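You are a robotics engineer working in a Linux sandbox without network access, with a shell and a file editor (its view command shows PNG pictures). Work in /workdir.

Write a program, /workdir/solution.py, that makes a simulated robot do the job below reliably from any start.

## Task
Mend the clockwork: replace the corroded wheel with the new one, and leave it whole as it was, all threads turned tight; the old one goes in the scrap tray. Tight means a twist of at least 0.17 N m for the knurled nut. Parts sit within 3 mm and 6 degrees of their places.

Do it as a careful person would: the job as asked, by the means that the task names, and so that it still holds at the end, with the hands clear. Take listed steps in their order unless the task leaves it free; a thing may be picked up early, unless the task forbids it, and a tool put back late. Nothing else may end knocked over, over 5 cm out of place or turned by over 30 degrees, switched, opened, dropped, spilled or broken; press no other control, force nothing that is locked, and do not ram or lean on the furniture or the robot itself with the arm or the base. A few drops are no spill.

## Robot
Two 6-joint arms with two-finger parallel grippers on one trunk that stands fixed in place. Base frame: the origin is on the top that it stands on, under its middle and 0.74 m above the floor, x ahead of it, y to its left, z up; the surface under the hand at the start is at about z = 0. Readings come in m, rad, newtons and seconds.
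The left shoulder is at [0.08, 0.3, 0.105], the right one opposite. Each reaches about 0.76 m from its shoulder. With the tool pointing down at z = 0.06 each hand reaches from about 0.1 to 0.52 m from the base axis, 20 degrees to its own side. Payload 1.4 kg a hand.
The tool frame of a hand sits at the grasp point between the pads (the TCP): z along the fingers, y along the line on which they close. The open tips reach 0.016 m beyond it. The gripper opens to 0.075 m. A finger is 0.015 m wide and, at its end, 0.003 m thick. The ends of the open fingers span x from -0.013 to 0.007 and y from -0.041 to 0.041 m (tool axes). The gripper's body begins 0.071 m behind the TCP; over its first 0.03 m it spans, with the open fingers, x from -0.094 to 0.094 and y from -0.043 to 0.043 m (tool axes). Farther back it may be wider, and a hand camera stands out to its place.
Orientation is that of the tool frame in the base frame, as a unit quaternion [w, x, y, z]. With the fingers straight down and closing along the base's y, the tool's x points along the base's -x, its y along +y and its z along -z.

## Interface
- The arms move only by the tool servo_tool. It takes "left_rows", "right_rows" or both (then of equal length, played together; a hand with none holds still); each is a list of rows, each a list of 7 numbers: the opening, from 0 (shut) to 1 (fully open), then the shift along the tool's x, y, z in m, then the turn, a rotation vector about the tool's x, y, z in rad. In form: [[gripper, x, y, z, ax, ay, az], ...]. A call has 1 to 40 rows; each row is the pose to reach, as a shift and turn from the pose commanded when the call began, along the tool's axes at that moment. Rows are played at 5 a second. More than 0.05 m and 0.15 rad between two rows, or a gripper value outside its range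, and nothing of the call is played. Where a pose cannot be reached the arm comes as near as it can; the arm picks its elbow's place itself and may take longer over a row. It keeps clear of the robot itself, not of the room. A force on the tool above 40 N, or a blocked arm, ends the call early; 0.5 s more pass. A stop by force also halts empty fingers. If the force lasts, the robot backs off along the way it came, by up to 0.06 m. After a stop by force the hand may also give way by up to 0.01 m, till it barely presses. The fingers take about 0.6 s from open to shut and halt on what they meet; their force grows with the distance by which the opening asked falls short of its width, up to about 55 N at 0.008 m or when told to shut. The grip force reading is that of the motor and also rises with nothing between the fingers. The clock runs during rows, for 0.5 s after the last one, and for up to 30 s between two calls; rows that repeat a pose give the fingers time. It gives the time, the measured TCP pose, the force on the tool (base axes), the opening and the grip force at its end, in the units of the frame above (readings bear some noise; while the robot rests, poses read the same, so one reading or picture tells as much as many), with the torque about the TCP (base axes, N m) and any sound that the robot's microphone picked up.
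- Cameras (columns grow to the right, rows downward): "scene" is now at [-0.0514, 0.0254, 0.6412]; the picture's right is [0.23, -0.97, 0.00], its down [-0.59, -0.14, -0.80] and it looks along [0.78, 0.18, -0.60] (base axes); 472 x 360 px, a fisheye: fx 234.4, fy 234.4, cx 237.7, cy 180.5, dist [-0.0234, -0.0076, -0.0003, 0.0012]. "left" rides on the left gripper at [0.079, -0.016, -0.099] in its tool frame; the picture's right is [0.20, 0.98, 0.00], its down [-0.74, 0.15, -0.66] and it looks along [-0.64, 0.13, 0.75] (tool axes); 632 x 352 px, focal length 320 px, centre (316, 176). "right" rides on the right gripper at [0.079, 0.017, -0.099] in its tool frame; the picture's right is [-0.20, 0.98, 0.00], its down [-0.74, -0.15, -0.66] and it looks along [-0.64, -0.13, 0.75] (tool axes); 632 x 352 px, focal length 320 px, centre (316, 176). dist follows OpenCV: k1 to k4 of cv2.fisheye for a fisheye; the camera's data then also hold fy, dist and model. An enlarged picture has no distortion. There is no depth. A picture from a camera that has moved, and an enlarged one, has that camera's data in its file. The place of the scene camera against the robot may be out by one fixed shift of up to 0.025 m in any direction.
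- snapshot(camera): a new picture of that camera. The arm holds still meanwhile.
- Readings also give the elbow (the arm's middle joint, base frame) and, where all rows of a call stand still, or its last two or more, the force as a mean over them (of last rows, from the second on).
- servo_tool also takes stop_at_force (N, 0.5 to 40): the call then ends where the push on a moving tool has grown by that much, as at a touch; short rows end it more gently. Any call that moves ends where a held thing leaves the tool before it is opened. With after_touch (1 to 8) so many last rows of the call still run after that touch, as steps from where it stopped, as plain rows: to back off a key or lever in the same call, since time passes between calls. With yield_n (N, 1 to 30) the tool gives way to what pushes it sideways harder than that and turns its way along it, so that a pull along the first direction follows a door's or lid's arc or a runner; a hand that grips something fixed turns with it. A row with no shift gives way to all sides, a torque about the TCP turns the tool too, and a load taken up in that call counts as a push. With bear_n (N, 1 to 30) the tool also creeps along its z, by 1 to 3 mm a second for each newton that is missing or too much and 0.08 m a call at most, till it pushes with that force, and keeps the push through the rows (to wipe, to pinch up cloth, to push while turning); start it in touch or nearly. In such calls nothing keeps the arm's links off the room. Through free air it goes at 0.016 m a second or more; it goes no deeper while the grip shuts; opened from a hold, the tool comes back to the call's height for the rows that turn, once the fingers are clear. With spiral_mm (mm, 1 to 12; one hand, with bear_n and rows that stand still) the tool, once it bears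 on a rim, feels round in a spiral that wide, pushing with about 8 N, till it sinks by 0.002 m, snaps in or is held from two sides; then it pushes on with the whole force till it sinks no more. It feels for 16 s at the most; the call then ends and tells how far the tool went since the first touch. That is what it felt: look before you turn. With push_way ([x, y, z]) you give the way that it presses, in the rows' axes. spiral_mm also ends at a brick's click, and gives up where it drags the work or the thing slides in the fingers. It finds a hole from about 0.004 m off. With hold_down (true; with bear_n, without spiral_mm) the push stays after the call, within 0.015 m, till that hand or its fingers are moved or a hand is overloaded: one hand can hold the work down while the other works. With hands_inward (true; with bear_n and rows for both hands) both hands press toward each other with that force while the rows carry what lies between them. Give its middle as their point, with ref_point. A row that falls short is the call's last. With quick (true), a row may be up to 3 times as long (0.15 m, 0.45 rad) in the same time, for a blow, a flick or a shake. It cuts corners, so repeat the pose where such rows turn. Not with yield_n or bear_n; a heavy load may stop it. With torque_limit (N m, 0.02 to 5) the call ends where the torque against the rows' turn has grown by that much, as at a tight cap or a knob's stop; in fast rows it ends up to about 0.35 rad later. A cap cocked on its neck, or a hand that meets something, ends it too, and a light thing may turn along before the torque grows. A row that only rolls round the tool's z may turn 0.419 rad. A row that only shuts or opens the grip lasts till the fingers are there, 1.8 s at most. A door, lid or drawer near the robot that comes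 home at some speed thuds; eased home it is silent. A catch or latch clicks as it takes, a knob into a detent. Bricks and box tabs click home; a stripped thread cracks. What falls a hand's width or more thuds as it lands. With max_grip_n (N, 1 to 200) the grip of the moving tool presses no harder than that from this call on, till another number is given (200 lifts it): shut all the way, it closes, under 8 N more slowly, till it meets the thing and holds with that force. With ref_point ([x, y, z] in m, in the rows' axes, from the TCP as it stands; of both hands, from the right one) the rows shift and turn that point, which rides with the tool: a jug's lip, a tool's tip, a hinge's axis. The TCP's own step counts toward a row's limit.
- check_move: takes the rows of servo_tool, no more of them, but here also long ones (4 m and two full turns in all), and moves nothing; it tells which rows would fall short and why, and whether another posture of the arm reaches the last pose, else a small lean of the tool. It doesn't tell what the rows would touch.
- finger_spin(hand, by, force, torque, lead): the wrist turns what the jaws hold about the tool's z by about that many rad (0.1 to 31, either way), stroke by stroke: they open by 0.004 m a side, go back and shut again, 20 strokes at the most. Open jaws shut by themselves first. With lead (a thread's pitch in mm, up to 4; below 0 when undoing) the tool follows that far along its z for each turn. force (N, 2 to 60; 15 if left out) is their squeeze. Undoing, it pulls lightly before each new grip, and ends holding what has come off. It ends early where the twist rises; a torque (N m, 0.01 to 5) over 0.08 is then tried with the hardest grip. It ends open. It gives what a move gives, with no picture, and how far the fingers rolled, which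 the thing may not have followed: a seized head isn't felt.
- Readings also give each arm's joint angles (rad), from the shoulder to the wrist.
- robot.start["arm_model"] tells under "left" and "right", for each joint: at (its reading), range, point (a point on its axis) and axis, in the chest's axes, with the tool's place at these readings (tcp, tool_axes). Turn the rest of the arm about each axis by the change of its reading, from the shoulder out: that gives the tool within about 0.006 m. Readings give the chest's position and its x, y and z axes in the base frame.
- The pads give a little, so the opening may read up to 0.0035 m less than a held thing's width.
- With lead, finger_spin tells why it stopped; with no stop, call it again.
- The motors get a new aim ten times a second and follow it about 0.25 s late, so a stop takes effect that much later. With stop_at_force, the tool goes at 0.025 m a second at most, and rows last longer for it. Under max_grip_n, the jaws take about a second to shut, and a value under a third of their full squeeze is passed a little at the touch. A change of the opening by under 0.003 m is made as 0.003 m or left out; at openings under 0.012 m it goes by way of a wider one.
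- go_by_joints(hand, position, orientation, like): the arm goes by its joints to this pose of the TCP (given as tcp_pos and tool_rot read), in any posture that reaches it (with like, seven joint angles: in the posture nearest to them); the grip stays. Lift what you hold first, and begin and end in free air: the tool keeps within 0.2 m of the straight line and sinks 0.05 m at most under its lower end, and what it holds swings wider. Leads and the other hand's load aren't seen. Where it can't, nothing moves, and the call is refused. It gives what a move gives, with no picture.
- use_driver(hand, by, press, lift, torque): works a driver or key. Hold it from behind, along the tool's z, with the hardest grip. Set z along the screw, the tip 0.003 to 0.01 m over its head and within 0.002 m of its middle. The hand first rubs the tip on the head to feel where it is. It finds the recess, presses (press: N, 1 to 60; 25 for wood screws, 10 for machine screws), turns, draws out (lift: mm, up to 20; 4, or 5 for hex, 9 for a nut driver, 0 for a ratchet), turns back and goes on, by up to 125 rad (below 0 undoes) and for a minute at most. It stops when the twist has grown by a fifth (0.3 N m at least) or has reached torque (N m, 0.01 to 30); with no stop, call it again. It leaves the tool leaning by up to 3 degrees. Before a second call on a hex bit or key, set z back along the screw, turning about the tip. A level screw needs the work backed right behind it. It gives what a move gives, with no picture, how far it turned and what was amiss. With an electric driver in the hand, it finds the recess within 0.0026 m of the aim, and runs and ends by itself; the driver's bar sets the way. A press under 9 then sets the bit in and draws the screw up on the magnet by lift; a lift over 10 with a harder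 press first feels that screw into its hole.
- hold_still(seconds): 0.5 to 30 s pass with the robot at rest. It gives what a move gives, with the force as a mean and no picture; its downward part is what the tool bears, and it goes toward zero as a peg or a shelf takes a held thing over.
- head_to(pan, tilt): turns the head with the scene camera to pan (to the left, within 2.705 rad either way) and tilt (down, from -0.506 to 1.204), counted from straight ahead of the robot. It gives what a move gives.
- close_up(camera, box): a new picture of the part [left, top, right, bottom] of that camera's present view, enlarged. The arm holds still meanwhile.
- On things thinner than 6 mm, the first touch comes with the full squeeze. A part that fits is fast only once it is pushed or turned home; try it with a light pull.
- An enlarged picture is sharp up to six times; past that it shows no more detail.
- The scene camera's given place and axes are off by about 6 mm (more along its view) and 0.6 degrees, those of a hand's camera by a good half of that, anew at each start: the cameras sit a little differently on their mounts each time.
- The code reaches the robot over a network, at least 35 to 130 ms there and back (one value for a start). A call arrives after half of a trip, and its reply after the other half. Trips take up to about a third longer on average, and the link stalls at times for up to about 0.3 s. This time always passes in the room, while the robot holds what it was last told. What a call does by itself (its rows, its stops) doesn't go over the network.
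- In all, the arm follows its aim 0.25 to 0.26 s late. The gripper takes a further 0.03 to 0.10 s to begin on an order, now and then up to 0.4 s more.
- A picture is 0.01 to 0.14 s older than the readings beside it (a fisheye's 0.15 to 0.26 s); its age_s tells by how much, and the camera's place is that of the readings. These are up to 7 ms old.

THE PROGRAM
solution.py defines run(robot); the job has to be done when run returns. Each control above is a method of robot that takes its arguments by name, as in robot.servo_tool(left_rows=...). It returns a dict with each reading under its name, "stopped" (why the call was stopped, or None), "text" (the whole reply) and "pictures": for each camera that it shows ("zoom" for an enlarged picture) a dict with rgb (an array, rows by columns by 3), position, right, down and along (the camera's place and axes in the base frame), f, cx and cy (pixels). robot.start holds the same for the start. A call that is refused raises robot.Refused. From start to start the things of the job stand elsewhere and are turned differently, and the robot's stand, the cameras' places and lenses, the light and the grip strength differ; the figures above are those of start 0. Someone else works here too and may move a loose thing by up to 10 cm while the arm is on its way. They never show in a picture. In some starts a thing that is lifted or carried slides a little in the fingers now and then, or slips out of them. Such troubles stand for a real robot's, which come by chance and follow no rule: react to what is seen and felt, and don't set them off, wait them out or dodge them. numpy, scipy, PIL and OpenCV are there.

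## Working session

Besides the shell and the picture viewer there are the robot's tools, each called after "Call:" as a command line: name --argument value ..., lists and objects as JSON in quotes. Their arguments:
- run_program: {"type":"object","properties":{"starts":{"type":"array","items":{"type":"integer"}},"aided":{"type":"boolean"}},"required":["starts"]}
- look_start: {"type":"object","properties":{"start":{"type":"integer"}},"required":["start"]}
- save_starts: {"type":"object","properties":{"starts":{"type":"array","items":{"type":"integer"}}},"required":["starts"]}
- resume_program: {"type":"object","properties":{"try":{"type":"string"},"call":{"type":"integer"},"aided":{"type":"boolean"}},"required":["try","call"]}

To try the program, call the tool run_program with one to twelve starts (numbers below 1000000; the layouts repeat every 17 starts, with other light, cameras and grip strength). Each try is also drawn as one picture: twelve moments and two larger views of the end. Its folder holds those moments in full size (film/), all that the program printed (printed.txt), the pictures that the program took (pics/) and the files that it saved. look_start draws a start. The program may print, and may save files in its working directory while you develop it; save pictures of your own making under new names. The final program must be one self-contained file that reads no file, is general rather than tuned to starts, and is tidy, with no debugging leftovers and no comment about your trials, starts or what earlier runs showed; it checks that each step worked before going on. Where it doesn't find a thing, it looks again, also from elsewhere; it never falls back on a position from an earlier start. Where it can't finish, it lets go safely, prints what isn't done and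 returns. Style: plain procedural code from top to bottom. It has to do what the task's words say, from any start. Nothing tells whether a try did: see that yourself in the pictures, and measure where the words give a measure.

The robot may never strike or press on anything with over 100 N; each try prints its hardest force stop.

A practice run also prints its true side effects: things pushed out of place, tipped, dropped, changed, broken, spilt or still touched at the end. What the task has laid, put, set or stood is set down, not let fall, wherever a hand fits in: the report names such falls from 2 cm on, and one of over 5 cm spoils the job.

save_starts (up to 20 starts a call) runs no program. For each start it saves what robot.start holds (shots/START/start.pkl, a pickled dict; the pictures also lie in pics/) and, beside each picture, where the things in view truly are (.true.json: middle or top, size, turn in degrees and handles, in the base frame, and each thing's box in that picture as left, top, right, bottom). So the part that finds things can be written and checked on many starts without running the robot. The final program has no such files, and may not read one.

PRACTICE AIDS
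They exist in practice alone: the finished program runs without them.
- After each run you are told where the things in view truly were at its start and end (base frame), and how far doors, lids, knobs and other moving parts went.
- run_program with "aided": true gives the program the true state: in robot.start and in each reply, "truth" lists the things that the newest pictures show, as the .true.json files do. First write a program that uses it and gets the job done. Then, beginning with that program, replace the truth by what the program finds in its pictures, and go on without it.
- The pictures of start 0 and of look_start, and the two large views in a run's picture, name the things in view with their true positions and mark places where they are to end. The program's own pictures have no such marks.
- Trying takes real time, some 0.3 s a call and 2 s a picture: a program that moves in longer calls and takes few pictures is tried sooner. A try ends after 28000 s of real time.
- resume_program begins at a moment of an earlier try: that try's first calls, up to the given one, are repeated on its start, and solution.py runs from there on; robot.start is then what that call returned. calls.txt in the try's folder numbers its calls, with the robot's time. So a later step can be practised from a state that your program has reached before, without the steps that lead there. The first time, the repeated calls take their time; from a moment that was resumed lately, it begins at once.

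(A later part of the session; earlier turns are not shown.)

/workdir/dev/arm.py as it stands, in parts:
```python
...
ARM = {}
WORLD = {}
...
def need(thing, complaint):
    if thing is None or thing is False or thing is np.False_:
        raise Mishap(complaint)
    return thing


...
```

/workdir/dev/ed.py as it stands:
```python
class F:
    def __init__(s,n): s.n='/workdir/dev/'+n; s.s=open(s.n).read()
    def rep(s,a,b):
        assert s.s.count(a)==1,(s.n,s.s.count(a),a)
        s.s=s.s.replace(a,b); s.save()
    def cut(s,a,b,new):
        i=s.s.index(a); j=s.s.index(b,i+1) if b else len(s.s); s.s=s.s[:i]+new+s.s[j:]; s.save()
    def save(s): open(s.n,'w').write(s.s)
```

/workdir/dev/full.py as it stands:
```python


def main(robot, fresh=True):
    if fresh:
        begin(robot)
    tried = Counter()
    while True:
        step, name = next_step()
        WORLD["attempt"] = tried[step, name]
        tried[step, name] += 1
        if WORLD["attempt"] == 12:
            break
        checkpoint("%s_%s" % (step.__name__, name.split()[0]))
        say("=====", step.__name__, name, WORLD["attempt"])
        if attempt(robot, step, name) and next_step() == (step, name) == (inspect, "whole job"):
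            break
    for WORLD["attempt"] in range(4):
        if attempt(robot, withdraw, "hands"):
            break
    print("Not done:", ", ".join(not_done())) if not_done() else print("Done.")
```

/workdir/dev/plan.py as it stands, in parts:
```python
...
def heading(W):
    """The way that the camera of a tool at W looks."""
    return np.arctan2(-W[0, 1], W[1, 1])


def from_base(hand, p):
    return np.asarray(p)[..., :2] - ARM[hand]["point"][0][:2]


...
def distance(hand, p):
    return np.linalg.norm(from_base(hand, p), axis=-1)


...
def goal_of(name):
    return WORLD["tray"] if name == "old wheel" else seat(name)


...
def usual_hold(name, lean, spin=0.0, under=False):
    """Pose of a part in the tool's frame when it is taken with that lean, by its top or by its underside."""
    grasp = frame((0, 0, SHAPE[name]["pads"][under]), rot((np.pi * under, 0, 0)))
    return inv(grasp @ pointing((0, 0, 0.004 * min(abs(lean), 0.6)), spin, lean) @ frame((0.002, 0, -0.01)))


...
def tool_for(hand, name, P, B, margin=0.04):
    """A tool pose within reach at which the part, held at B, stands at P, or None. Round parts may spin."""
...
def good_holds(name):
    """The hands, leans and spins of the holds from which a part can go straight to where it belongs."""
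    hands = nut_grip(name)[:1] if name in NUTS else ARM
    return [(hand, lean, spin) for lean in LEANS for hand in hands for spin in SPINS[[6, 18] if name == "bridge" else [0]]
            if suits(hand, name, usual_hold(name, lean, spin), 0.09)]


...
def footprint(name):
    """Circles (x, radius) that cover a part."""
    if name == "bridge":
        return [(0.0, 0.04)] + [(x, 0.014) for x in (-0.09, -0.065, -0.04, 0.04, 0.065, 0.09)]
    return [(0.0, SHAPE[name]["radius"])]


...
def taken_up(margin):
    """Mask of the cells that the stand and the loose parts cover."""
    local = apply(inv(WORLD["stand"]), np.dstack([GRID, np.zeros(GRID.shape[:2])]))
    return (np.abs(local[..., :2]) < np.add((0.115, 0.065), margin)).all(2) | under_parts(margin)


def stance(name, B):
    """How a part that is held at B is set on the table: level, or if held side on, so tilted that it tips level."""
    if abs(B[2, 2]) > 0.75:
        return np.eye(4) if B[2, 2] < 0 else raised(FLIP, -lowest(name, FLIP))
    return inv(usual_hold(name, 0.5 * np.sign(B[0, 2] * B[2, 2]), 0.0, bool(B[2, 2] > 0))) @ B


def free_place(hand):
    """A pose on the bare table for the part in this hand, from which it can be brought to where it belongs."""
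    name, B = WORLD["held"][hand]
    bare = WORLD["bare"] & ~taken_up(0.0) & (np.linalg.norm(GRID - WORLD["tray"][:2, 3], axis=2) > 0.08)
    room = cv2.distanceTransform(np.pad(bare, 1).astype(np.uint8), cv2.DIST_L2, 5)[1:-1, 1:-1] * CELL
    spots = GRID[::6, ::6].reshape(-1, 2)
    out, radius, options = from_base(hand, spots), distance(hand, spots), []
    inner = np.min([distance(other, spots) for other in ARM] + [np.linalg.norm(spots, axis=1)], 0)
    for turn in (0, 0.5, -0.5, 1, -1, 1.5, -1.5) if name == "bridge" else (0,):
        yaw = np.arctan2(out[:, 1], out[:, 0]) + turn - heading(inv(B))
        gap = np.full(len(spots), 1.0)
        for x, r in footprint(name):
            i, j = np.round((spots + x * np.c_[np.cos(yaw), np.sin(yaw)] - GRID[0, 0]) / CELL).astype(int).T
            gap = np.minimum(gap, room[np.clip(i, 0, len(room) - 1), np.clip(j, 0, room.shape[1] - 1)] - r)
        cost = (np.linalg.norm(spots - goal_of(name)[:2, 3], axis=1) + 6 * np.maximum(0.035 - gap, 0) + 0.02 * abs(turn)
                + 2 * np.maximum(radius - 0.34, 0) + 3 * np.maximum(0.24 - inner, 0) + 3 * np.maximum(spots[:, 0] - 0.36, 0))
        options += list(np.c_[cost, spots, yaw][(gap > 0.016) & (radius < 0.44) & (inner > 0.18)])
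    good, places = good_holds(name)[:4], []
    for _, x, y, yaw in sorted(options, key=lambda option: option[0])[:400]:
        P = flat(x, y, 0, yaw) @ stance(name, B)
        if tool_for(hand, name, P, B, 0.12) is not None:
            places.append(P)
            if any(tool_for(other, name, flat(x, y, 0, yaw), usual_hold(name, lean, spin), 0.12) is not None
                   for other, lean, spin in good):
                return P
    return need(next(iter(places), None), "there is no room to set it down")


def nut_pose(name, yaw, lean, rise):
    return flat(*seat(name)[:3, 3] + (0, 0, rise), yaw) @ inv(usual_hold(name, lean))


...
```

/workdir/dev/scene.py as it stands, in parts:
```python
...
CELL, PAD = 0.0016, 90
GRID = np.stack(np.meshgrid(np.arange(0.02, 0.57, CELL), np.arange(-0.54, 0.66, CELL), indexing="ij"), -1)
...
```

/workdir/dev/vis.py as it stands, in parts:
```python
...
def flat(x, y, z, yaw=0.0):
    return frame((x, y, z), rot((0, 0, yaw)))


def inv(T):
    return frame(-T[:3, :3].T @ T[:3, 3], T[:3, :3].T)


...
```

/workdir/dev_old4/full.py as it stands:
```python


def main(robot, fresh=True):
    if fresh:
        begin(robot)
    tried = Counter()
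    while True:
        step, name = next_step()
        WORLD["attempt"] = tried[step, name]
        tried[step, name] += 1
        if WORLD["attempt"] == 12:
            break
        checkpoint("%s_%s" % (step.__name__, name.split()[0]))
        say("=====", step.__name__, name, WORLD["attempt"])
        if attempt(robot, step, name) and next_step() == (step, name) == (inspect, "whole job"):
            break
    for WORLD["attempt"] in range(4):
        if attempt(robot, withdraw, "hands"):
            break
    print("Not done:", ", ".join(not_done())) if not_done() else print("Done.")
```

View /workdir/pics/m.png

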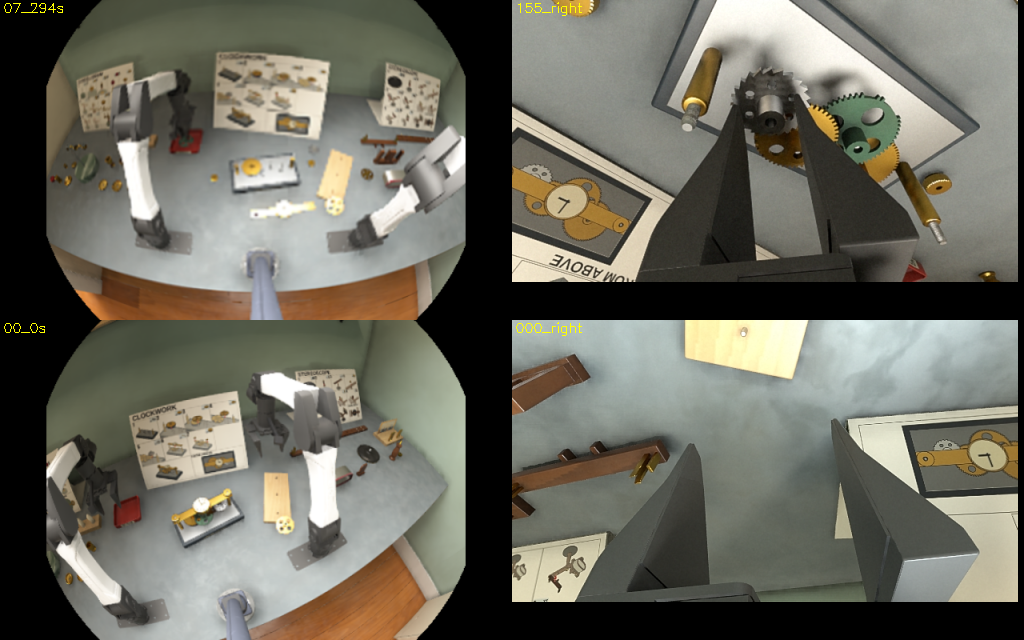

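```bash
cd /workdir/dev; python3 - <<'E'
from ed import F
p=F('plan.py')
p.cut('def free_place(hand):','def nut_pose(','''def room_in(mask, spots):
    """How far each of the spots is from the edge of a mask of the table."""
    room = cv2.distanceTransform(np.pad(mask, 1).astype(np.uint8), cv2.DIST_L2, 5) * CELL
    i, j = np.clip(np.round((spots - GRID[0, 0]) / CELL).astype(int) + 1, 0, np.array(room.shape) - 1).T
    return room[i, j]


def free_place(hand):
    """A pose on the bare table for the part in this hand, from which it can be brought to where it belongs."""
    name, B = WORLD["held"][hand]
    bare = WORLD["bare"] & ~taken_up(0.0) & (np.linalg.norm(GRID - WORLD["tray"][:2, 3], axis=2) > 0.08)
    known = WORLD["bare"] | taken_up(0.015)
    spots = GRID[::6, ::6].reshape(-1, 2)
    out, radius, options = from_base(hand, spots), distance(hand, spots), []
    inner = np.min([distance(other, spots) for other in ARM] + [np.linalg.norm(spots, axis=1)], 0)
    for turn in (0, 0.5, -0.5, 1, -1, 1.5, -1.5) if name == "bridge" else (0,):
        way = np.arctan2(out[:, 1], out[:, 0]) + turn
        yaw = way - heading(inv(B))
        gap = np.min([room_in(bare, spots + x * np.c_[np.cos(yaw), np.sin(yaw)]) - r for x, r in footprint(name)], 0)
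        round_hand = room_in(known, spots + 0.055 * np.c_[np.cos(way), np.sin(way)])
        cost = (np.linalg.norm(spots - goal_of(name)[:2, 3], axis=1) + 6 * np.maximum(0.035 - gap, 0) + 0.02 * abs(turn)
                + 3 * np.maximum(0.055 - round_hand, 0) + 2 * np.maximum(radius - 0.34, 0)
                + 3 * np.maximum(0.24 - inner, 0) + 3 * np.maximum(spots[:, 0] - 0.36, 0))
        options += list(np.c_[cost, spots, yaw][(gap > 0.016) & (radius < 0.44) & (inner > 0.18)])
    good, places = good_holds(name)[:4], []
    for _, x, y, yaw in sorted(options, key=lambda option: option[0])[:400]:
        P = flat(x, y, 0, yaw) @ stance(name, B)
        if tool_for(hand, name, P, B, 0.12) is not None:
            places.append(P)
            if any(tool_for(other, name, flat(x, y, 0, yaw), usual_hold(name, lean, spin), 0.12) is not None
                   for other, lean, spin in good):
                return P
    return need(next(iter(places), None), "there is no room to set it down")


''')
E
./mk full.py; cat t_plan.py
```

```text
from ph import *
from multiprocessing import Pool
def one(s):
    T={}
    for f in glob.glob(f'/workdir/shots/{s}/pics/*.true.json'):
        for t in json.load(open(f))['things']: T.setdefault(t['name'],t)
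    set_up_arms(pickle.load(open(f'/workdir/shots/{s}/start.pkl','rb')))
    c=T['movement stand']
    WORLD.update(stand=flat(*c['centre'][:2],0,np.radians(c['yaw'])),fitted={n: frame(SEAT[n]) for n in SEAT if n != "new wheel"},attempt=0,held={},done=set(),
                 loose={'new wheel':flat(*T['new wheel']['centre'][:2],0)},tray=flat(*T['scrap tray']['centre'][:2],0.004),bare=np.ones(GRID.shape[:2],bool))
    t=time.time(); o=[]
    def info(n,P):
        hand,W=next(grips(n,P)); B=inv(W)@P
        return hand,B,'%s%.2f/%.1f%s'%(hand[0],np.arccos(-B[2,2].clip(-1)),wrapped(heading(W)-bearing(hand,P[:3,3])),'' if suits(hand,n,B,0.04) else '!')
    for n in (*NUTS,'bridge','escape wheel','third wheel','old wheel'):
        if n in NUTS:
            hand,lean,a,b=nut_grip(n); B=usual_hold(n,lean); x='%s%.2f %.1f%s'%(hand[0],lean,b-a,'' if joints_for(hand,nut_pose(n,b,lean,0.021),0.0) is not None else ' HIGH')
        else: hand,B,x=info(n,seat(n))
        del WORLD['fitted'][n]; WORLD['held']={hand:(n,B)}
        P=free_place(hand) if n!='old wheel' else WORLD['tray']; WORLD['held']={}; WORLD['loose'][n]=P; o.append(x)
    o.append('|')
    for n in ('new wheel','third wheel','escape wheel','bridge',*NUTS):
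        o.append(info(n,WORLD['loose'][n])[2]); del WORLD['loose'][n]; WORLD['fitted'][n]=frame(SEAT[n])
    return '%2d %s %s %.0fs'%(s,np.round(T['new wheel']['centre'][:2],2),' '.join(o),time.time()-t)
for r in Pool(2).map(one,range(17)): print(r)
```

Call:
run_program --starts '[79,80,81,82,83,84,85,86,91]'

```text
start 79: the program ran to its end; ended at 669 s after 522 calls; force stops 0; side effects: none; picture: runs/027_start79/film.png
truly, at the start (base frame, m): movement stand middle [0.263, 0.078, 0.048], turned -147.0 degrees; third wheel middle [0.247, 0.06, 0.059], turned -147.0 degrees; escape wheel middle [0.213, 0.057, 0.066], turned -147.0 degrees; new wheel middle [0.134, -0.148, 0.013], turned -175.0 degrees; dial bridge middle [0.263, 0.078, 0.09], turned -147.0 degrees; knurled nut middle [0.337, 0.125, 0.091], turned -147.0 degrees; knurled nut middle [0.189, 0.031, 0.091], turned -147.0 degrees; corroded wheel middle [0.264, 0.093, 0.052], turned -147.0 degrees; movement scrap top [0.341, 0.293, 0.004], turned -7.0 degrees; lens board middle [0.35, -0.36, 0.037], turned 0.0 degrees; scrap tray middle [0.341, 0.293, 0.011], turned -7.0 degrees; card carrier middle [0.44, -0.36, 0.029], turned 0.0 degrees; eye hood middle [0.249, -0.36, 0.031], turned 0.0 degrees; leaflet middle [0.556, 0.155, 0.133], turned -86.0 degrees; peg board middle [0.277, -0.135, 0.012], turned -114.0 degrees; short candle cup middle [0.34, 0.615, 0.018], turned -90.0 degrees
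truly, at the end (base frame, m): movement stand middle [0.263, 0.077, 0.048], turned -148.0 degrees; spring barrel middle [0.304, 0.089, 0.043], turned -147.0 degrees; third wheel middle [0.247, 0.059, 0.059], turned -157.0 degrees; escape wheel middle [0.214, 0.057, 0.066], turned -57.0 degrees; new wheel middle [0.265, 0.092, 0.052], turned -150.0 degrees; dial bridge middle [0.264, 0.077, 0.09], turned -148.0 degrees; knurled nut middle [0.338, 0.125, 0.091], turned 73.0 degrees; knurled nut middle [0.189, 0.03, 0.091], turned 103.0 degrees; corroded wheel middle [0.341, 0.296, 0.017], turned -105.0 degrees; movement scrap top [0.341, 0.293, 0.004], turned -7.0 degrees; dividing fin middle [0.24, -0.5, 0.03], turned -90.0 degrees; eye hood middle [0.249, -0.36, 0.031], turned 0.0 degrees; lens board middle [0.35, -0.36, 0.037], turned 0.0 degrees; short candle cup middle [0.34, 0.615, 0.018], turned -90.0 degrees; scrap tray middle [0.341, 0.293, 0.011], turned -7.0 degrees; card carrier middle [0.44, -0.36, 0.029], turned 0.0 degrees
Done.

start 80: the program ran to its end; ended at 780 s after 588 calls; force stops 0; side effects: none; picture: runs/027_start80/film.png
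truly, at the start (base frame, m): movement stand middle [0.278, -0.018, 0.048], turned -81.0 degrees; spring barrel middle [0.284, 0.024, 0.043], turned -81.0 degrees; escape wheel middle [0.276, -0.072, 0.066], turned -81.0 degrees; new wheel middle [0.372, -0.224, 0.014], turned -46.0 degrees; dial bridge middle [0.278, -0.017, 0.09], turned -81.0 degrees; knurled nut middle [0.265, 0.07, 0.091], turned -81.0 degrees; knurled nut middle [0.291, -0.105, 0.091], turned -81.0 degrees; corroded wheel middle [0.264, -0.01, 0.052], turned -81.0 degrees; movement scrap top [0.445, 0.28, 0.004], turned -90.0 degrees; scrap tray middle [0.445, 0.28, 0.011], turned -90.0 degrees; peg board middle [0.343, -0.286, 0.012], turned -86.0 degrees; dinner candle middle [0.45, 0.45, 0.038], turned -90.0 degrees; short candle cup middle [0.34, 0.465, 0.018], turned -90.0 degrees; dinner candle middle [0.45, 0.51, 0.038], turned -90.0 degrees; lens board middle [0.35, -0.51, 0.037], turned 0.0 degrees; card carrier middle [0.44, -0.51, 0.029], turned 0.0 degrees
truly, at the end (base frame, m): movement stand middle [0.278, -0.017, 0.048], turned -81.0 degrees; spring barrel middle [0.284, 0.024, 0.043], turned -81.0 degrees; third wheel middle [0.288, -0.04, 0.059], turned -85.0 degrees; escape wheel middle [0.277, -0.071, 0.066], turned -80.0 degrees; new wheel middle [0.265, -0.01, 0.052], turned -4.0 degrees; dial bridge middle [0.279, -0.018, 0.09], turned -82.0 degrees; knurled nut middle [0.265, 0.07, 0.091], turned -101.0 degrees; knurled nut middle [0.291, -0.105, 0.091], turned 130.0 degrees; corroded wheel middle [0.446, 0.281, 0.017], turned -32.0 degrees; movement scrap top [0.445, 0.28, 0.004], turned -90.0 degrees; eye hood middle [0.249, -0.51, 0.031], turned 0.0 degrees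; drip pan middle [0.24, 0.461, 0.005], turned -90.0 degrees; drip pan middle [0.24, 0.543, 0.005], turned -90.0 degrees; dividing fin middle [0.24, -0.65, 0.03], turned -90.0 degrees; lens board middle [0.35, -0.51, 0.037], turned 0.0 degrees; short candle cup middle [0.34, 0.465, 0.018], turned -90.0 degrees
bridge: the arm was stopped
bridge: it is not where it was
Done.

start 81: the program ran to its end; ended at 659 s after 553 calls; force stops 0; side effects: none; picture: runs/027_start81/film.png
truly, at the start (base frame, m): movement stand middle [0.414, 0.149, 0.048], turned -88.0 degrees; spring barrel middle [0.425, 0.189, 0.043], turned -88.0 degrees; third wheel middle [0.421, 0.126, 0.059], turned -88.0 degrees; escape wheel middle [0.406, 0.095, 0.066], turned -88.0 degrees; new wheel middle [0.225, 0.278, 0.013], turned -77.0 degrees; dial bridge middle [0.414, 0.149, 0.09], turned -88.0 degrees; knurled nut middle [0.411, 0.237, 0.091], turned -88.0 degrees; knurled nut middle [0.416, 0.061, 0.091], turned -88.0 degrees; corroded wheel middle [0.401, 0.158, 0.052], turned -88.0 degrees; movement scrap top [0.445, 0.53, 0.004], turned -90.0 degrees; lens board middle [0.35, -0.26, 0.037], turned 0.0 degrees; card carrier middle [0.44, -0.26, 0.029], turned 0.0 degrees; eye hood middle [0.249, -0.26, 0.031], turned 0.0 degrees; dividing fin middle [0.24, -0.4, 0.03], turned -90.0 degrees; leaflet middle [0.639, 0.34, 0.133], turned -90.0 degrees; scrap tray middle [0.445, 0.53, 0.011], turned -90.0 degrees
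truly, at the end (base frame, m): movement stand middle [0.414, 0.149, 0.048], turned -88.0 degrees; spring barrel middle [0.425, 0.189, 0.043], turned -88.0 degrees; third wheel middle [0.421, 0.125, 0.059], turned -43.0 degrees; escape wheel middle [0.406, 0.095, 0.066], turned -45.0 degrees; new wheel middle [0.402, 0.157, 0.052], turned -137.0 degrees; dial bridge middle [0.414, 0.148, 0.09], turned -89.0 degrees; knurled nut middle [0.412, 0.237, 0.091], turned 119.0 degrees; knurled nut middle [0.417, 0.061, 0.091], turned -178.0 degrees; corroded wheel middle [0.446, 0.534, 0.017], turned 15.0 degrees; movement scrap top [0.445, 0.53, 0.004], turned -90.0 degrees; dividing fin middle [0.24, -0.4, 0.03], turned -90.0 degrees; eye hood middle [0.249, -0.26, 0.031], turned 0.0 degrees; lens board middle [0.35, -0.26, 0.037], turned 0.0 degrees; scrap tray middle [0.445, 0.53, 0.011], turned -90.0 degrees; slide rail middle [0.48, -0.545, 0.011], turned -90.0 degrees; card carrier middle [0.44, -0.26, 0.029], turned 0.0 degrees
new wheel: it is not where it was
Done.

start 82: the program ran to its end; ended at 648 s after 529 calls; force stops 0; side effects: none; picture: runs/027_start82/film.png
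truly, at the start (base frame, m): movement stand middle [0.358, 0.195, 0.048], turned -62.0 degrees; spring barrel middle [0.35, 0.236, 0.043], turned -62.0 degrees; third wheel middle [0.374, 0.177, 0.059], turned -62.0 degrees; escape wheel middle [0.374, 0.144, 0.066], turned -62.0 degrees; new wheel middle [0.153, 0.037, 0.013], turned -31.0 degrees; dial bridge middle [0.358, 0.195, 0.09], turned -62.0 degrees; knurled nut middle [0.317, 0.273, 0.091], turned -62.0 degrees; knurled nut middle [0.399, 0.117, 0.091], turned -62.0 degrees; corroded wheel middle [0.343, 0.197, 0.052], turned -62.0 degrees; movement scrap top [0.395, 0.43, 0.004], turned -90.0 degrees; card carrier middle [0.39, -0.36, 0.029], turned 0.0 degrees; lens board middle [0.3, -0.36, 0.037], turned 0.0 degrees; scrap tray middle [0.395, 0.43, 0.011], turned -90.0 degrees; eye hood middle [0.199, -0.36, 0.031], turned 0.0 degrees; peg board middle [0.28, -0.125, 0.012], turned -90.0 degrees; leaflet middle [0.596, 0.112, 0.133], turned -90.0 degrees
truly, at the end (base frame, m): movement stand middle [0.358, 0.195, 0.048], turned -62.0 degrees; spring barrel middle [0.35, 0.236, 0.043], turned -62.0 degrees; third wheel middle [0.375, 0.178, 0.059], turned -66.0 degrees; escape wheel middle [0.375, 0.144, 0.066], turned -34.0 degrees; new wheel middle [0.343, 0.198, 0.052], turned 11.0 degrees; dial bridge middle [0.358, 0.195, 0.09], turned -62.0 degrees; knurled nut middle [0.317, 0.273, 0.091], turned 140.0 degrees; knurled nut middle [0.399, 0.117, 0.091], turned 148.0 degrees; corroded wheel middle [0.399, 0.434, 0.017], turned -23.0 degrees; movement scrap top [0.395, 0.43, 0.004], turned -90.0 degrees; dividing fin middle [0.19, -0.5, 0.03], turned -90.0 degrees; eye hood middle [0.199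, -0.36, 0.031], turned 0.0 degrees; lens board middle [0.3, -0.36, 0.037], turned 0.0 degrees; card carrier middle [0.39, -0.36, 0.029], turned 0.0 degrees; scrap tray middle [0.395, 0.43, 0.011], turned -90.0 degrees; dinner candle middle [0.4, 0.6, 0.038], turned -90.0 degrees
Done.

start 83: the program ran to its end; ended at 771 s after 741 calls; force stops 0; side effects: none; picture: runs/027_start83/film.png
truly, at the start (base frame, m): movement stand middle [0.203, 0.06, 0.048], turned -21.0 degrees; spring barrel middle [0.17, 0.085, 0.043], turned -21.0 degrees; escape wheel middle [0.249, 0.033, 0.066], turned -21.0 degrees; new wheel middle [0.191, -0.094, 0.013], turned 62.0 degrees; dial bridge middle [0.203, 0.06, 0.09], turned -21.0 degrees; knurled nut middle [0.12, 0.091, 0.091], turned -21.0 degrees; knurled nut middle [0.285, 0.029, 0.091], turned -21.0 degrees; corroded wheel middle [0.19, 0.052, 0.052], turned -21.0 degrees; movement scrap top [0.445, 0.28, 0.004], turned -90.0 degrees; scrap tray middle [0.445, 0.28, 0.011], turned -90.0 degrees; peg board middle [0.323, -0.191, 0.012], turned -98.0 degrees; dinner candle middle [0.45, 0.45, 0.038], turned -90.0 degrees; short candle cup middle [0.34, 0.465, 0.018], turned -90.0 degrees; dinner candle middle [0.45, 0.51, 0.038], turned -90.0 degrees; lens board middle [0.35, -0.51, 0.037], turned 0.0 degrees; card carrier middle [0.44, -0.51, 0.029], turned 0.0 degrees
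truly, at the end (base frame, m): movement stand middle [0.203, 0.06, 0.048], turned -21.0 degrees; spring barrel middle [0.169, 0.085, 0.043], turned -21.0 degrees; third wheel middle [0.227, 0.057, 0.059], turned -28.0 degrees; escape wheel middle [0.249, 0.032, 0.066], turned -27.0 degrees; new wheel middle [0.19, 0.052, 0.052], turned 86.0 degrees; dial bridge middle [0.203, 0.059, 0.09], turned -21.0 degrees; knurled nut middle [0.12, 0.091, 0.091], turned -128.0 degrees; knurled nut middle [0.285, 0.029, 0.091], turned -47.0 degrees; corroded wheel middle [0.449, 0.282, 0.017], turned 42.0 degrees; movement scrap top [0.445, 0.28, 0.004], turned -90.0 degrees; eye hood middle [0.249, -0.51, 0.031], turned 0.0 degrees; drip pan middle [0.24, 0.461, 0.005], turned -90.0 degrees; drip pan middle [0.24, 0.543, 0.005], turned -90.0 degrees; dividing fin middle [0.24, -0.65, 0.03], turned -90.0 degrees; short candle cup middle [0.34, 0.465, 0.018], turned -90.0 degrees; short candle cup middle [0.34, 0.54, 0.018], turned -90.0 degrees
first nut: it does not go on
Done.

start 84: the program ran to its end; ended at 675 s after 551 calls; force stops 0; side effects: none; picture: runs/027_start84/film.png
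truly, at the start (base frame, m): movement stand middle [0.21, 0.01, 0.048], turned -84.0 degrees; spring barrel middle [0.218, 0.051, 0.043], turned -84.0 degrees; third wheel middle [0.219, -0.012, 0.059], turned -84.0 degrees; escape wheel middle [0.207, -0.044, 0.066], turned -84.0 degrees; new wheel middle [0.222, -0.31, 0.025], turned -105.0 degrees; dial bridge middle [0.21, 0.01, 0.09], turned -84.0 degrees; knurled nut middle [0.201, 0.098, 0.091], turned -84.0 degrees; knurled nut middle [0.219, -0.077, 0.091], turned -84.0 degrees; corroded wheel middle [0.197, 0.018, 0.052], turned -84.0 degrees; movement scrap top [0.445, 0.28, 0.004], turned -90.0 degrees; scrap tray middle [0.445, 0.28, 0.011], turned -90.0 degrees; dinner candle middle [0.45, 0.45, 0.038], turned -90.0 degrees; peg board middle [0.254, -0.302, 0.012], turned -60.0 degrees; short candle cup middle [0.34, 0.465, 0.018], turned -90.0 degrees; dinner candle middle [0.45, 0.51, 0.038], turned -90.0 degrees; lens board middle [0.35, -0.51, 0.037], turned 0.0 degrees
truly, at the end (base frame, m): movement stand middle [0.21, 0.01, 0.048], turned -84.0 degrees; spring barrel middle [0.218, 0.052, 0.043], turned -84.0 degrees; third wheel middle [0.219, -0.012, 0.059], turned -57.0 degrees; escape wheel middle [0.207, -0.043, 0.066], turned -72.0 degrees; new wheel middle [0.197, 0.018, 0.052], turned 8.0 degrees; dial bridge middle [0.211, 0.011, 0.09], turned -84.0 degrees; knurled nut middle [0.201, 0.098, 0.091], turned -92.0 degrees; knurled nut middle [0.22, -0.077, 0.091], turned -108.0 degrees; corroded wheel middle [0.447, 0.287, 0.017], turned -16.0 degrees; movement scrap top [0.445, 0.28, 0.004], turned -90.0 degrees; eye hood middle [0.249, -0.51, 0.031], turned 0.0 degrees; drip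 pan middle [0.24, 0.461, 0.005], turned -90.0 degrees; drip pan middle [0.24, 0.543, 0.005], turned -90.0 degrees; dividing fin middle [0.24, -0.65, 0.03], turned -90.0 degrees; short candle cup middle [0.34, 0.465, 0.018], turned -90.0 degrees; lens board middle [0.35, -0.51, 0.037], turned 0.0 degrees
bridge: it is not where it was
Done.

start 85: the program ran to its end; ended at 595 s after 514 calls; force stops 0; side effects: none; picture: runs/027_start85/film.png
truly, at the start (base frame, m): movement stand middle [0.226, 0.327, 0.048], turned -100.0 degrees; third wheel middle [0.227, 0.302, 0.059], turned -100.0 degrees; escape wheel middle [0.207, 0.276, 0.066], turned -100.0 degrees; new wheel middle [0.214, 0.09, 0.013], turned -42.0 degrees; dial bridge middle [0.226, 0.327, 0.09], turned -100.0 degrees; knurled nut middle [0.21, 0.24, 0.091], turned -100.0 degrees; movement scrap top [0.395, 0.48, 0.004], turned -90.0 degrees; card carrier middle [0.39, -0.31, 0.029], turned 0.0 degrees; lens board middle [0.3, -0.31, 0.037], turned 0.0 degrees; scrap tray middle [0.395, 0.48, 0.011], turned -90.0 degrees; eye hood middle [0.199, -0.31, 0.031], turned 0.0 degrees; leaflet middle [0.553, 0.096, 0.133], turned -96.0 degrees; slide rail middle [0.43, -0.595, 0.011], turned -90.0 degrees; peg board middle [0.23, 0.01, 0.012], turned -112.0 degrees; leaflet middle [0.604, -0.585, 0.133], turned -90.0 degrees; dinner candle middle [0.4, 0.65, 0.038], turned -90.0 degrees
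truly, at the end (base frame, m): movement stand middle [0.226, 0.326, 0.048], turned -100.0 degrees; spring barrel middle [0.245, 0.364, 0.043], turned -100.0 degrees; third wheel middle [0.228, 0.302, 0.059], turned -92.0 degrees; escape wheel middle [0.207, 0.275, 0.066], turned -101.0 degrees; new wheel middle [0.216, 0.338, 0.052], turned 71.0 degrees; dial bridge middle [0.226, 0.327, 0.09], turned -101.0 degrees; knurled nut middle [0.241, 0.413, 0.091], turned -125.0 degrees; knurled nut middle [0.21, 0.24, 0.091], turned 105.0 degrees; corroded wheel middle [0.397, 0.485, 0.017], turned -123.0 degrees; movement scrap top [0.395, 0.48, 0.004], turned -90.0 degrees; dividing fin middle [0.19, -0.45, 0.03], turned -90.0 degrees; eye hood middle [0.199, -0.31, 0.031], turned 0.0 degrees; lens board middle [0.3, -0.31, 0.037], turned 0.0 degrees; scrap tray middle [0.395, 0.48, 0.011], turned -90.0 degrees; card carrier middle [0.39, -0.31, 0.029], turned 0.0 degrees; dinner candle middle [0.4, 0.65, 0.038], turned -90.0 degrees
Done.

start 86: the program ran to its end; ended at 724 s after 589 calls; force stops 0; side effects: none; picture: runs/027_start86/film.png
truly, at the start (base frame, m): movement stand middle [0.367, 0.141, 0.048], turned -86.0 degrees; spring barrel middle [0.377, 0.181, 0.043], turned -86.0 degrees; third wheel middle [0.375, 0.118, 0.059], turned -86.0 degrees; escape wheel middle [0.361, 0.087, 0.066], turned -86.0 degrees; new wheel middle [0.198, -0.023, 0.013], turned 52.0 degrees; dial bridge middle [0.367, 0.141, 0.09], turned -86.0 degrees; knurled nut middle [0.362, 0.229, 0.091], turned -86.0 degrees; knurled nut middle [0.373, 0.053, 0.091], turned -86.0 degrees; corroded wheel middle [0.355, 0.149, 0.052], turned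 -86.0 degrees; movement scrap top [0.445, 0.38, 0.004], turned -90.0 degrees; scrap tray middle [0.445, 0.38, 0.011], turned -90.0 degrees; lens board middle [0.35, -0.41, 0.037], turned 0.0 degrees; card carrier middle [0.44, -0.41, 0.029], turned 0.0 degrees; peg board middle [0.33, -0.175, 0.012], turned -90.0 degrees; eye hood middle [0.249, -0.41, 0.031], turned 0.0 degrees; dinner candle middle [0.45, 0.55, 0.038], turned -90.0 degrees
truly, at the end (base frame, m): movement stand middle [0.368, 0.141, 0.048], turned -86.0 degrees; spring barrel middle [0.377, 0.181, 0.043], turned -86.0 degrees; third wheel middle [0.375, 0.117, 0.059], turned -74.0 degrees; escape wheel middle [0.362, 0.087, 0.066], turned 28.0 degrees; new wheel middle [0.355, 0.149, 0.052], turned 95.0 degrees; dial bridge middle [0.368, 0.14, 0.09], turned -87.0 degrees; knurled nut middle [0.362, 0.229, 0.091], turned 131.0 degrees; knurled nut middle [0.373, 0.053, 0.091], turned 106.0 degrees; corroded wheel middle [0.447, 0.387, 0.017], turned -46.0 degrees; movement scrap top [0.445, 0.38, 0.004], turned -90.0 degrees; dividing fin middle [0.24, -0.55, 0.03], turned -90.0 degrees; eye hood middle [0.249, -0.41, 0.031], turned 0.0 degrees; lens board middle [0.35, -0.41, 0.037], turned 0.0 degrees; short candle cup middle [0.34, 0.565, 0.018], turned -90.0 degrees; card carrier middle [0.44, -0.41, 0.029], turned 0.0 degrees; dinner candle middle [0.45, 0.55, 0.038], turned -90.0 degrees
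Done.

start 91: the program ran to its end; ended at 642 s after 509 calls; force stops 0; side effects: none; picture: runs/027_start91/film.png
truly, at the start (base frame, m): movement stand middle [0.3, -0.017, 0.048], turned -82.0 degrees; spring barrel middle [0.307, 0.025, 0.043], turned -82.0 degrees; third wheel middle [0.31, -0.039, 0.059], turned -82.0 degrees; escape wheel middle [0.298, -0.071, 0.066], turned -82.0 degrees; new wheel middle [0.176, -0.239, 0.014], turned 113.0 degrees; dial bridge middle [0.3, -0.017, 0.09], turned -82.0 degrees; knurled nut middle [0.288, 0.071, 0.091], turned -82.0 degrees; knurled nut middle [0.312, -0.104, 0.091], turned -82.0 degrees; corroded wheel middle [0.287, -0.009, 0.052], turned -82.0 degrees; movement scrap top [0.445, 0.28, 0.004], turned -90.0 degrees; scrap tray middle [0.445, 0.28, 0.011], turned -90.0 degrees; peg board middle [0.291, -0.27, 0.012], turned -116.0 degrees; dinner candle middle [0.45, 0.45, 0.038], turned -90.0 degrees; short candle cup middle [0.34, 0.465, 0.018], turned -90.0 degrees; dinner candle middle [0.45, 0.51, 0.038], turned -90.0 degrees; lens board middle [0.35, -0.51, 0.037], turned 0.0 degrees
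truly, at the end (base frame, m): movement stand middle [0.3, -0.017, 0.048], turned -82.0 degrees; spring barrel middle [0.307, 0.025, 0.043], turned -82.0 degrees; third wheel middle [0.31, -0.039, 0.059], turned -88.0 degrees; escape wheel middle [0.299, -0.071, 0.066], turned -70.0 degrees; new wheel middle [0.287, -0.009, 0.052], turned 173.0 degrees; dial bridge middle [0.301, -0.017, 0.09], turned -82.0 degrees; knurled nut middle [0.288, 0.071, 0.091], turned -111.0 degrees; knurled nut middle [0.312, -0.104, 0.091], turned -166.0 degrees; corroded wheel middle [0.447, 0.283, 0.017], turned -32.0 degrees; movement scrap top [0.445, 0.28, 0.004], turned -90.0 degrees; eye hood middle [0.249, -0.51, 0.031], turned 0.0 degrees; drip pan middle [0.24, 0.461, 0.005], turned -90.0 degrees; drip pan middle [0.24, 0.543, 0.005], turned -90.0 degrees; dividing fin middle [0.24, -0.65, 0.03], turned -90.0 degrees; lens board middle [0.35, -0.51, 0.037], turned 0.0 degrees; short candle cup middle [0.34, 0.465, 0.018], turned -90.0 degrees
Done.
```

```bash
cd /workdir; grep -E "STOPPED|=====|MISHAP|found|take |set down" runs/027_start80/trace.txt | grep -B3 -A6 -E "STOPPED|MISHAP" | cut -c1-200; echo; grep -E "thread first|MISHAP|=====.*first|take first" runs/027_start83/trace.txt | cut -c1-170 | head -70
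```

```text
[273 365s] take escape wheel right [-0.002   0.      0.0295  3.0345 -0.8131 -0.    ] aside 0.27
[315 397s] ===== put_back bridge 0
[317 400s] take bridge right [-0.002   0.      0.0225 -2.2214  2.2214  0.    ] aside -0.50
[327 410s] STOPPED servo_tool stopped in row 4 (right hand): the held thing left the tool; the commanded pose is now the measured one
[327 410s] MISHAP bridge the arm was stopped
[328 411s] ===== search bridge 0
[342 426s] found bridge [ 0.1469 -0.1293 -0.0006  0.0297 -0.0116 -0.9488] stand [ 0.2734 -0.0197  0.      0.      0.     -1.4276] tray [0.445  0.2789]
[342 426s] ===== put_back bridge 1
[343 426s] take bridge right [-0.002   0.      0.0225  2.2214 -2.2214 -0.    ] aside -0.48
[347 451s] MISHAP bridge it is not where it was
[347 451s] ===== search bridge 1
[361 467s] found bridge [ 0.1017 -0.1557 -0.0001  0.027  -0.0272 -1.0205] stand [ 0.2734 -0.0197  0.      0.      0.     -1.4276] tray [0.4456 0.2792]
[361 467s] ===== put_back bridge 2
[362 467s] take bridge right [-0.002  -0.      0.0225  2.2214 -2.2214 -0.    ] aside -0.74
[396 518s] ===== put_back first nut 0
[399 524s] take first nut left [-0.002   0.      0.0195  3.0345 -0.8131 -0.    ] aside 0.81
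[454 621s] STOPPED servo_tool stopped in row 19 (left hand): the torque grew by the amount asked; the commanded pose is now the measured one
[466 630s] ===== put_back second nut 0
[469 636s] take second nut right [-0.002   0.      0.0195 -3.0345 -0.8131 -0.    ] aside -0.08
[565 760s] STOPPED servo_tool stopped in row 20 (right hand): the torque grew by the amount asked; the commanded pose is now the measured one
[577 769s] ===== inspect whole job 0

[50 96s] ===== take_off first nut 0
[423 443s] ===== put_back first nut 0
[425 445s] take first nut left [-0.002   0.      0.0195  0.8131 -3.0345  0.    ] aside -0.06
[444 461s] thread first nut above 10.3 off 3.8 [ 1.8 -3.4] [-0. -0.  0.] lag [-1.   3.1 -0.9]
[451 466s] thread first nut above 5.3 off 1.6 [-0.7 -1.4] [-0. -0.  0.] lag [ 0.2  1.1 -0.7]
[454 467s] thread first nut above 4.4 off 0.6 [-0.6 -0. ] [-0. -0.  0.] lag [0.1 1.  0.6]
[458 470s] thread first nut above 0.3 off 0.2 [0.2 0.1] [-0. -0. -0.] lag [ 0.1 -0.3  0.4]
[461 471s] thread first nut above -0.1 off 0.3 [0.2 0.1] [-0. -0. -0.] lag [ 0.2 -0.4  4.3]
[464 473s] thread first nut above -0.1 off 0.3 [0.3 0.1] [-0. -0. -0.] lag [ 0.1 -0.5  4.3]
[467 474s] thread first nut above -0.3 off 0.4 [0.3 0.2] [-0. -0. -0.] lag [-0.2 -0.6  6.1]
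[471 477s] thread first nut above 6.5 off 0.4 [0.1 0.4] [ 0. -0.  0.] lag [-0.  -0.5  0.8]
[474 478s] thread first nut above 1.9 off 0.4 [ 0.2 -0.3] [-0. -0.  0.] lag [ 0.  -0.2  0.6]
[477 480s] thread first nut above 0.0 off 0.2 [ 0.2 -0.2] [ 0. -0.  0.] lag [-0.8 -0.6  2.6]
[480 482s] thread first nut above 0.1 off 0.3 [ 0.1 -0.3] [ 0. -0.  0.] lag [-0.6 -0.4  6.6]
[483 483s] thread first nut above 0.2 off 0.1 [-0.1 -0.1] [0. 0. 0.] lag [-0.3 -0.   6.8]
[486 484s] thread first nut above 0.4 off 0.4 [ 0.2 -0.1] [0.3 0.  0. ] lag [-0.5 -0.1  9.1]
[490 487s] thread first nut above 2.1 off 1.1 [0.1 1.1] [-0. -0.  0.] lag [-1.2  0.7 -0.4]
[495 490s] thread first nut above 1.6 off 0.2 [0.2 0.1] [-0. -0.  0.] lag [-1.3 -1.1 -0.9]
[498 491s] thread first nut above 0.1 off 0.5 [-0.1 -0.5] [-0. -0.  0.] lag [-1.2 -0.8  1.4]
[501 493s] thread first nut above -0.1 off 0.7 [-0.1 -0.7] [ 0. -0.  0.] lag [-1.3 -0.4  5.4]
[504 494s] thread first nut above -0.1 off 0.7 [-0.1 -0.7] [ 0. -0.  0.] lag [-1.1  0.1  5.5]
[507 495s] thread first nut above -0.0 off 0.8 [-0.2 -0.7] [ 0. -0.  0.] lag [-0.8  0.6  7.5]
[513 500s] thread first nut above 3.2 off 0.6 [-0.2  0.6] [-0. -0.  0.] lag [-1.3 -2.5 -0.8]
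[516 501s] thread first nut above 1.3 off 2.0 [-0.2 -2. ] [-0. -0.  0.] lag [-1.3 -0.6  1. ]
[522 505s] thread first nut above 1.1 off 0.3 [-0.3  0.1] [-0. -0.  0.] lag [-1.6  1.4  0.9]
[525 506s] thread first nut above -0.0 off 1.5 [-0.4  1.5] [-0. -0.  0.] lag [-1.6 -0.2  4. ]
[532 511s] thread first nut above -0.1 off 1.2 [-0.4  1. ] [0.2 0.  0. ] lag [ 1.  -4.7  4.2]
[538 515s] thread first nut above 0.1 off 1.0 [-0.6  0.8] [0. 0. 0.] lag [ 2.1 -6.7  6.5]
[545 520s] thread first nut above 6.1 off 1.6 [1.2 0.7] [-0.2 -0.   0. ] lag [-1.3  0.6  0.9]
[549 522s] thread first nut above 2.3 off 0.3 [-0.2 -0.2] [-0.1 -0.   0. ] lag [-1.1 -0.7  0.4]
[552 524s] thread first nut above -0.3 off 1.1 [ 0. -1.] [-0.1 -0.1 -0. ] lag [-1.2  0.2  1.6]
[559 528s] thread first nut above 0.2 off 0.9 [ 0.2 -0.8] [-0.1 -0.  -0. ] lag [-2.1  2.9  1.9]
[562 530s] thread first nut above 0.1 off 0.7 [ 0.2 -0.7] [-0.1 -0.  -0. ] lag [-2.1  3.4  5.7]
[567 534s] MISHAP first nut it does not go on
[568 535s] ===== park first nut 0
[578 545s] ===== put_back first nut 1
[580 547s] take first nut left [-0.002  -0.      0.0195  1.2022  2.9025  0.    ] aside -0.32
[599 562s] thread first nut above 8.7 off 2.4 [2.4 0.2] [-0. -0. -0.] lag [-2.  -0.2 -2.5]
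[603 564s] thread first nut above 6.9 off 0.5 [0.4 0.3] [ 0. -0. -0.] lag [-1.8 -1.1  0.6]
[610 569s] thread first nut above 0.8 off 1.0 [-0.8 -0.6] [-0. -0. -0.] lag [-1.5 -0.6 -0.4]
[617 574s] thread first nut above 0.5 off 1.1 [-1.1  0.4] [-0. -0. -0.] lag [-1.2  0.9 -0.6]
[624 578s] thread first nut above 1.0 off 0.2 [-0.2 -0.2] [ 0. -0. -0.] lag [ 0.2 -1.   0. ]
[627 580s] thread first nut above -2.3 off 1.4 [ 0.8 -1.2] [-0. -0. -0.] lag [-0.5 -0.2  0.5]
[630 581s] thread first nut above -4.5 off 1.6 [ 1.  -1.3] [-0.  0. -0.] lag [-0.6 -0.2  2.2]
```

```bash
cd /workdir; grep -E "^\[(45[3-9]|46[0-4]|62[2-9]|63[0-9]) " runs/027_start83/trace.txt | cut -c1-170; cat dev/ph.py
```

```text
[453 467s] v164 first nut  s 0.80 n 185 d [ 0.1  0.  -0.1] [ 0. -0.  0.]
[454 467s] v165 stand left s 0.64 n 573 d [-0.4 -0.2 -0.2] [ 0.   0.  -0.1]
[454 467s] thread first nut above 4.4 off 0.6 [-0.6 -0. ] [-0. -0.  0.] lag [0.1 1.  0.6]
[457 470s] v166 first nut  s 0.79 n 184 d [-0.1 -0.   0.1] [-0.1  0.1 -0. ]
[458 470s] v167 stand left s 0.65 n 569 d [ 0.1 -0.  -0. ] [ 0. -0.  0.]
[458 470s] thread first nut above 0.3 off 0.2 [0.2 0.1] [-0. -0. -0.] lag [ 0.1 -0.3  0.4]
[460 471s] v168 first nut  s 0.79 n 185 d [ 0.  0. -0.] [ 0. -0.  0.]
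[461 471s] v169 stand left s 0.66 n 570 d [0.3 0.  0.3] [-0.  -0.1  0. ]
[461 471s] thread first nut above -0.1 off 0.3 [0.2 0.1] [-0. -0. -0.] lag [ 0.2 -0.4  4.3]
[463 473s] v170 first nut  s 0.79 n 185 d [-0. -0.  0.] [-0.  0. -0.]
[464 473s] v171 stand left s 0.65 n 569 d [0. 0. 0.] [0. 0. 0.]
[464 473s] thread first nut above -0.1 off 0.3 [0.3 0.1] [-0. -0. -0.] lag [ 0.1 -0.5  4.3]
[623 578s] v237 first nut  s 0.75 n 188 d [ 0. -0. -0.] [-0.  -0.   0.1]
[624 578s] v238 stand left s 0.69 n 453 d [-0.2  0.1  0.1] [ 0.  0. -0.]
[624 578s] thread first nut above 1.0 off 0.2 [-0.2 -0.2] [ 0. -0. -0.] lag [ 0.2 -1.   0. ]
[626 580s] v239 first nut  s 0.79 n 188 d [0.  0.2 0.2] [ 0.2 -0.  -0. ]
[627 580s] v240 stand left s 0.71 n 428 d [ 0.1 -0.2 -0. ] [-0. -0. -0.]
[627 580s] thread first nut above -2.3 off 1.4 [ 0.8 -1.2] [-0. -0. -0.] lag [-0.5 -0.2  0.5]
[629 581s] v241 first nut  s 0.76 n 188 d [ 0.1  0.  -0. ] [-0.1 -0.3 -0.1]
[630 581s] v242 stand left s 0.70 n 426 d [ 0.1 -0.1 -0.2] [-0. -0. -0.]
[630 581s] thread first nut above -4.5 off 1.6 [ 1.  -1.3] [-0.  0. -0.] lag [-0.6 -0.2  2.2]
[634 584s] v243 stand left s 0.70 n 450 d [-0.1  0.2 -0.4] [-0.  -0.2 -0. ]
[635 584s] v244 first nut  s 0.71 n 263 d [-0.2  0.1 -0.1] [0.2 0.1 0.5]
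[635 584s] nut [-0.1  0.2  6.7]
[636 589s] fast left stand-frame [-86.2   1.6 111.2] lag [0.3 1.2 2.2] tilt [ 0.6 -0. ] q6 -1.84 F [-0.1  1.4 -0.1] M [-0.1   0.05  0.08] w 0.0241
[637 595s] fast left stand-frame [-85.6   1.7 110.4] lag [0.9 1.2 1.9] tilt [0.7 0.2] q6 -1.85 F [ 0.2 -1.3  0.5] M [-0.14  0.03  0.08] w 0.0241
[638 601s] fast left stand-frame [-86.    1.6 109.3] lag [0.5 1.3 1.4] tilt [0.  0.1] q6 -1.85 F [-0.1 -1.1  1. ] M [-0.14  0.02  0.04] w 0.0241
[639 607s] fast left stand-frame [-86.2   1.2 109.9] lag [0.1 1.  2.8] tilt [ 0.7 -0. ] q6 -1.85 F [ 0.4 -1.7  3.7] M [0.12 0.06 0.08] w 0.0241
import pickle,json,glob,time,sys
exec(''.join(open('/workdir/dev/'+f).read() for f in 'vis.py fit.py shapes.py arm.py scene.py plan.py'.split()))
from util import load,grid,save,dots
np.set_printoptions(precision=4,suppress=True,linewidth=170)
def photo(n,run='014_start24'):
    d=pickle.load(open(f'/workdir/runs/{run}/p{n:03d}.pkl','rb')); pic=dict(d['pic']); pic['rgb']=cv2.imread(f'/workdir/runs/{run}/p{n:03d}.png')[:,:,::-1].copy()
    v=view_of(pic); v['free']=np.unpackbits(d['free'])[:v['free'].size].reshape(v['free'].shape); d['v']=v; return d
def bright(im): return np.clip(255*(im/max(np.percentile(im,99),1))**0.7,0,255).astype(np.uint8)
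def rect(v,T,z,R=0.036,n=360):
    g=np.linspace(-R,R,n); P=np.dstack([*np.meshgrid(g,-g),np.full((n,n),z)])
    u=pixels(v,apply(T,P)).astype(np.float32); return cv2.remap(v['rgb'],u[...,0],u[...,1],cv2.INTER_CUBIC)
_J={}
def vtrace(f):
    d=pickle.load(open(f,'rb')); pic=dict(d['pic']); run=f[:f.rindex('/')]
    if 'png' in d: pic['rgb']=cv2.imdecode(d['png'],1)
    else:
        if run not in _J: _J[run]=[(j,json.load(open(j))) for j in sorted(glob.glob(run+'/pics/*.json')) if 'true' not in j]
        j=min(_J[run],key=lambda a:np.abs(np.array(a[1]['position'])-pic['position']).sum()+abs(a[1]['f']-pic['f']))[0]
        pic['rgb']=cv2.imread(j[:-5]+'.png')[:,:,::-1].copy()
    v=view_of(pic); v['free']=np.unpackbits(d['free'])[:v['free'].size].reshape(v['free'].shape); d['v']=v; return d
NEW={'nut 1':'first nut','nut 2':'second nut','old':'old wheel','new':'new wheel','third':'third wheel','escape':'escape wheel'}
def nm(n): return NEW.get(n,n)
def show(v,parts,T,others=()):
    im=bright(v['rgb']); E=seen_edges(v,parts,T,others); dots(im,pixels(v,apply(T,E[:,:3])),(255,0,0)); return im
def mm(D): return (untwist(D)*[1e3,1e3,1e3,57.3,57.3,57.3]).round(1)
```

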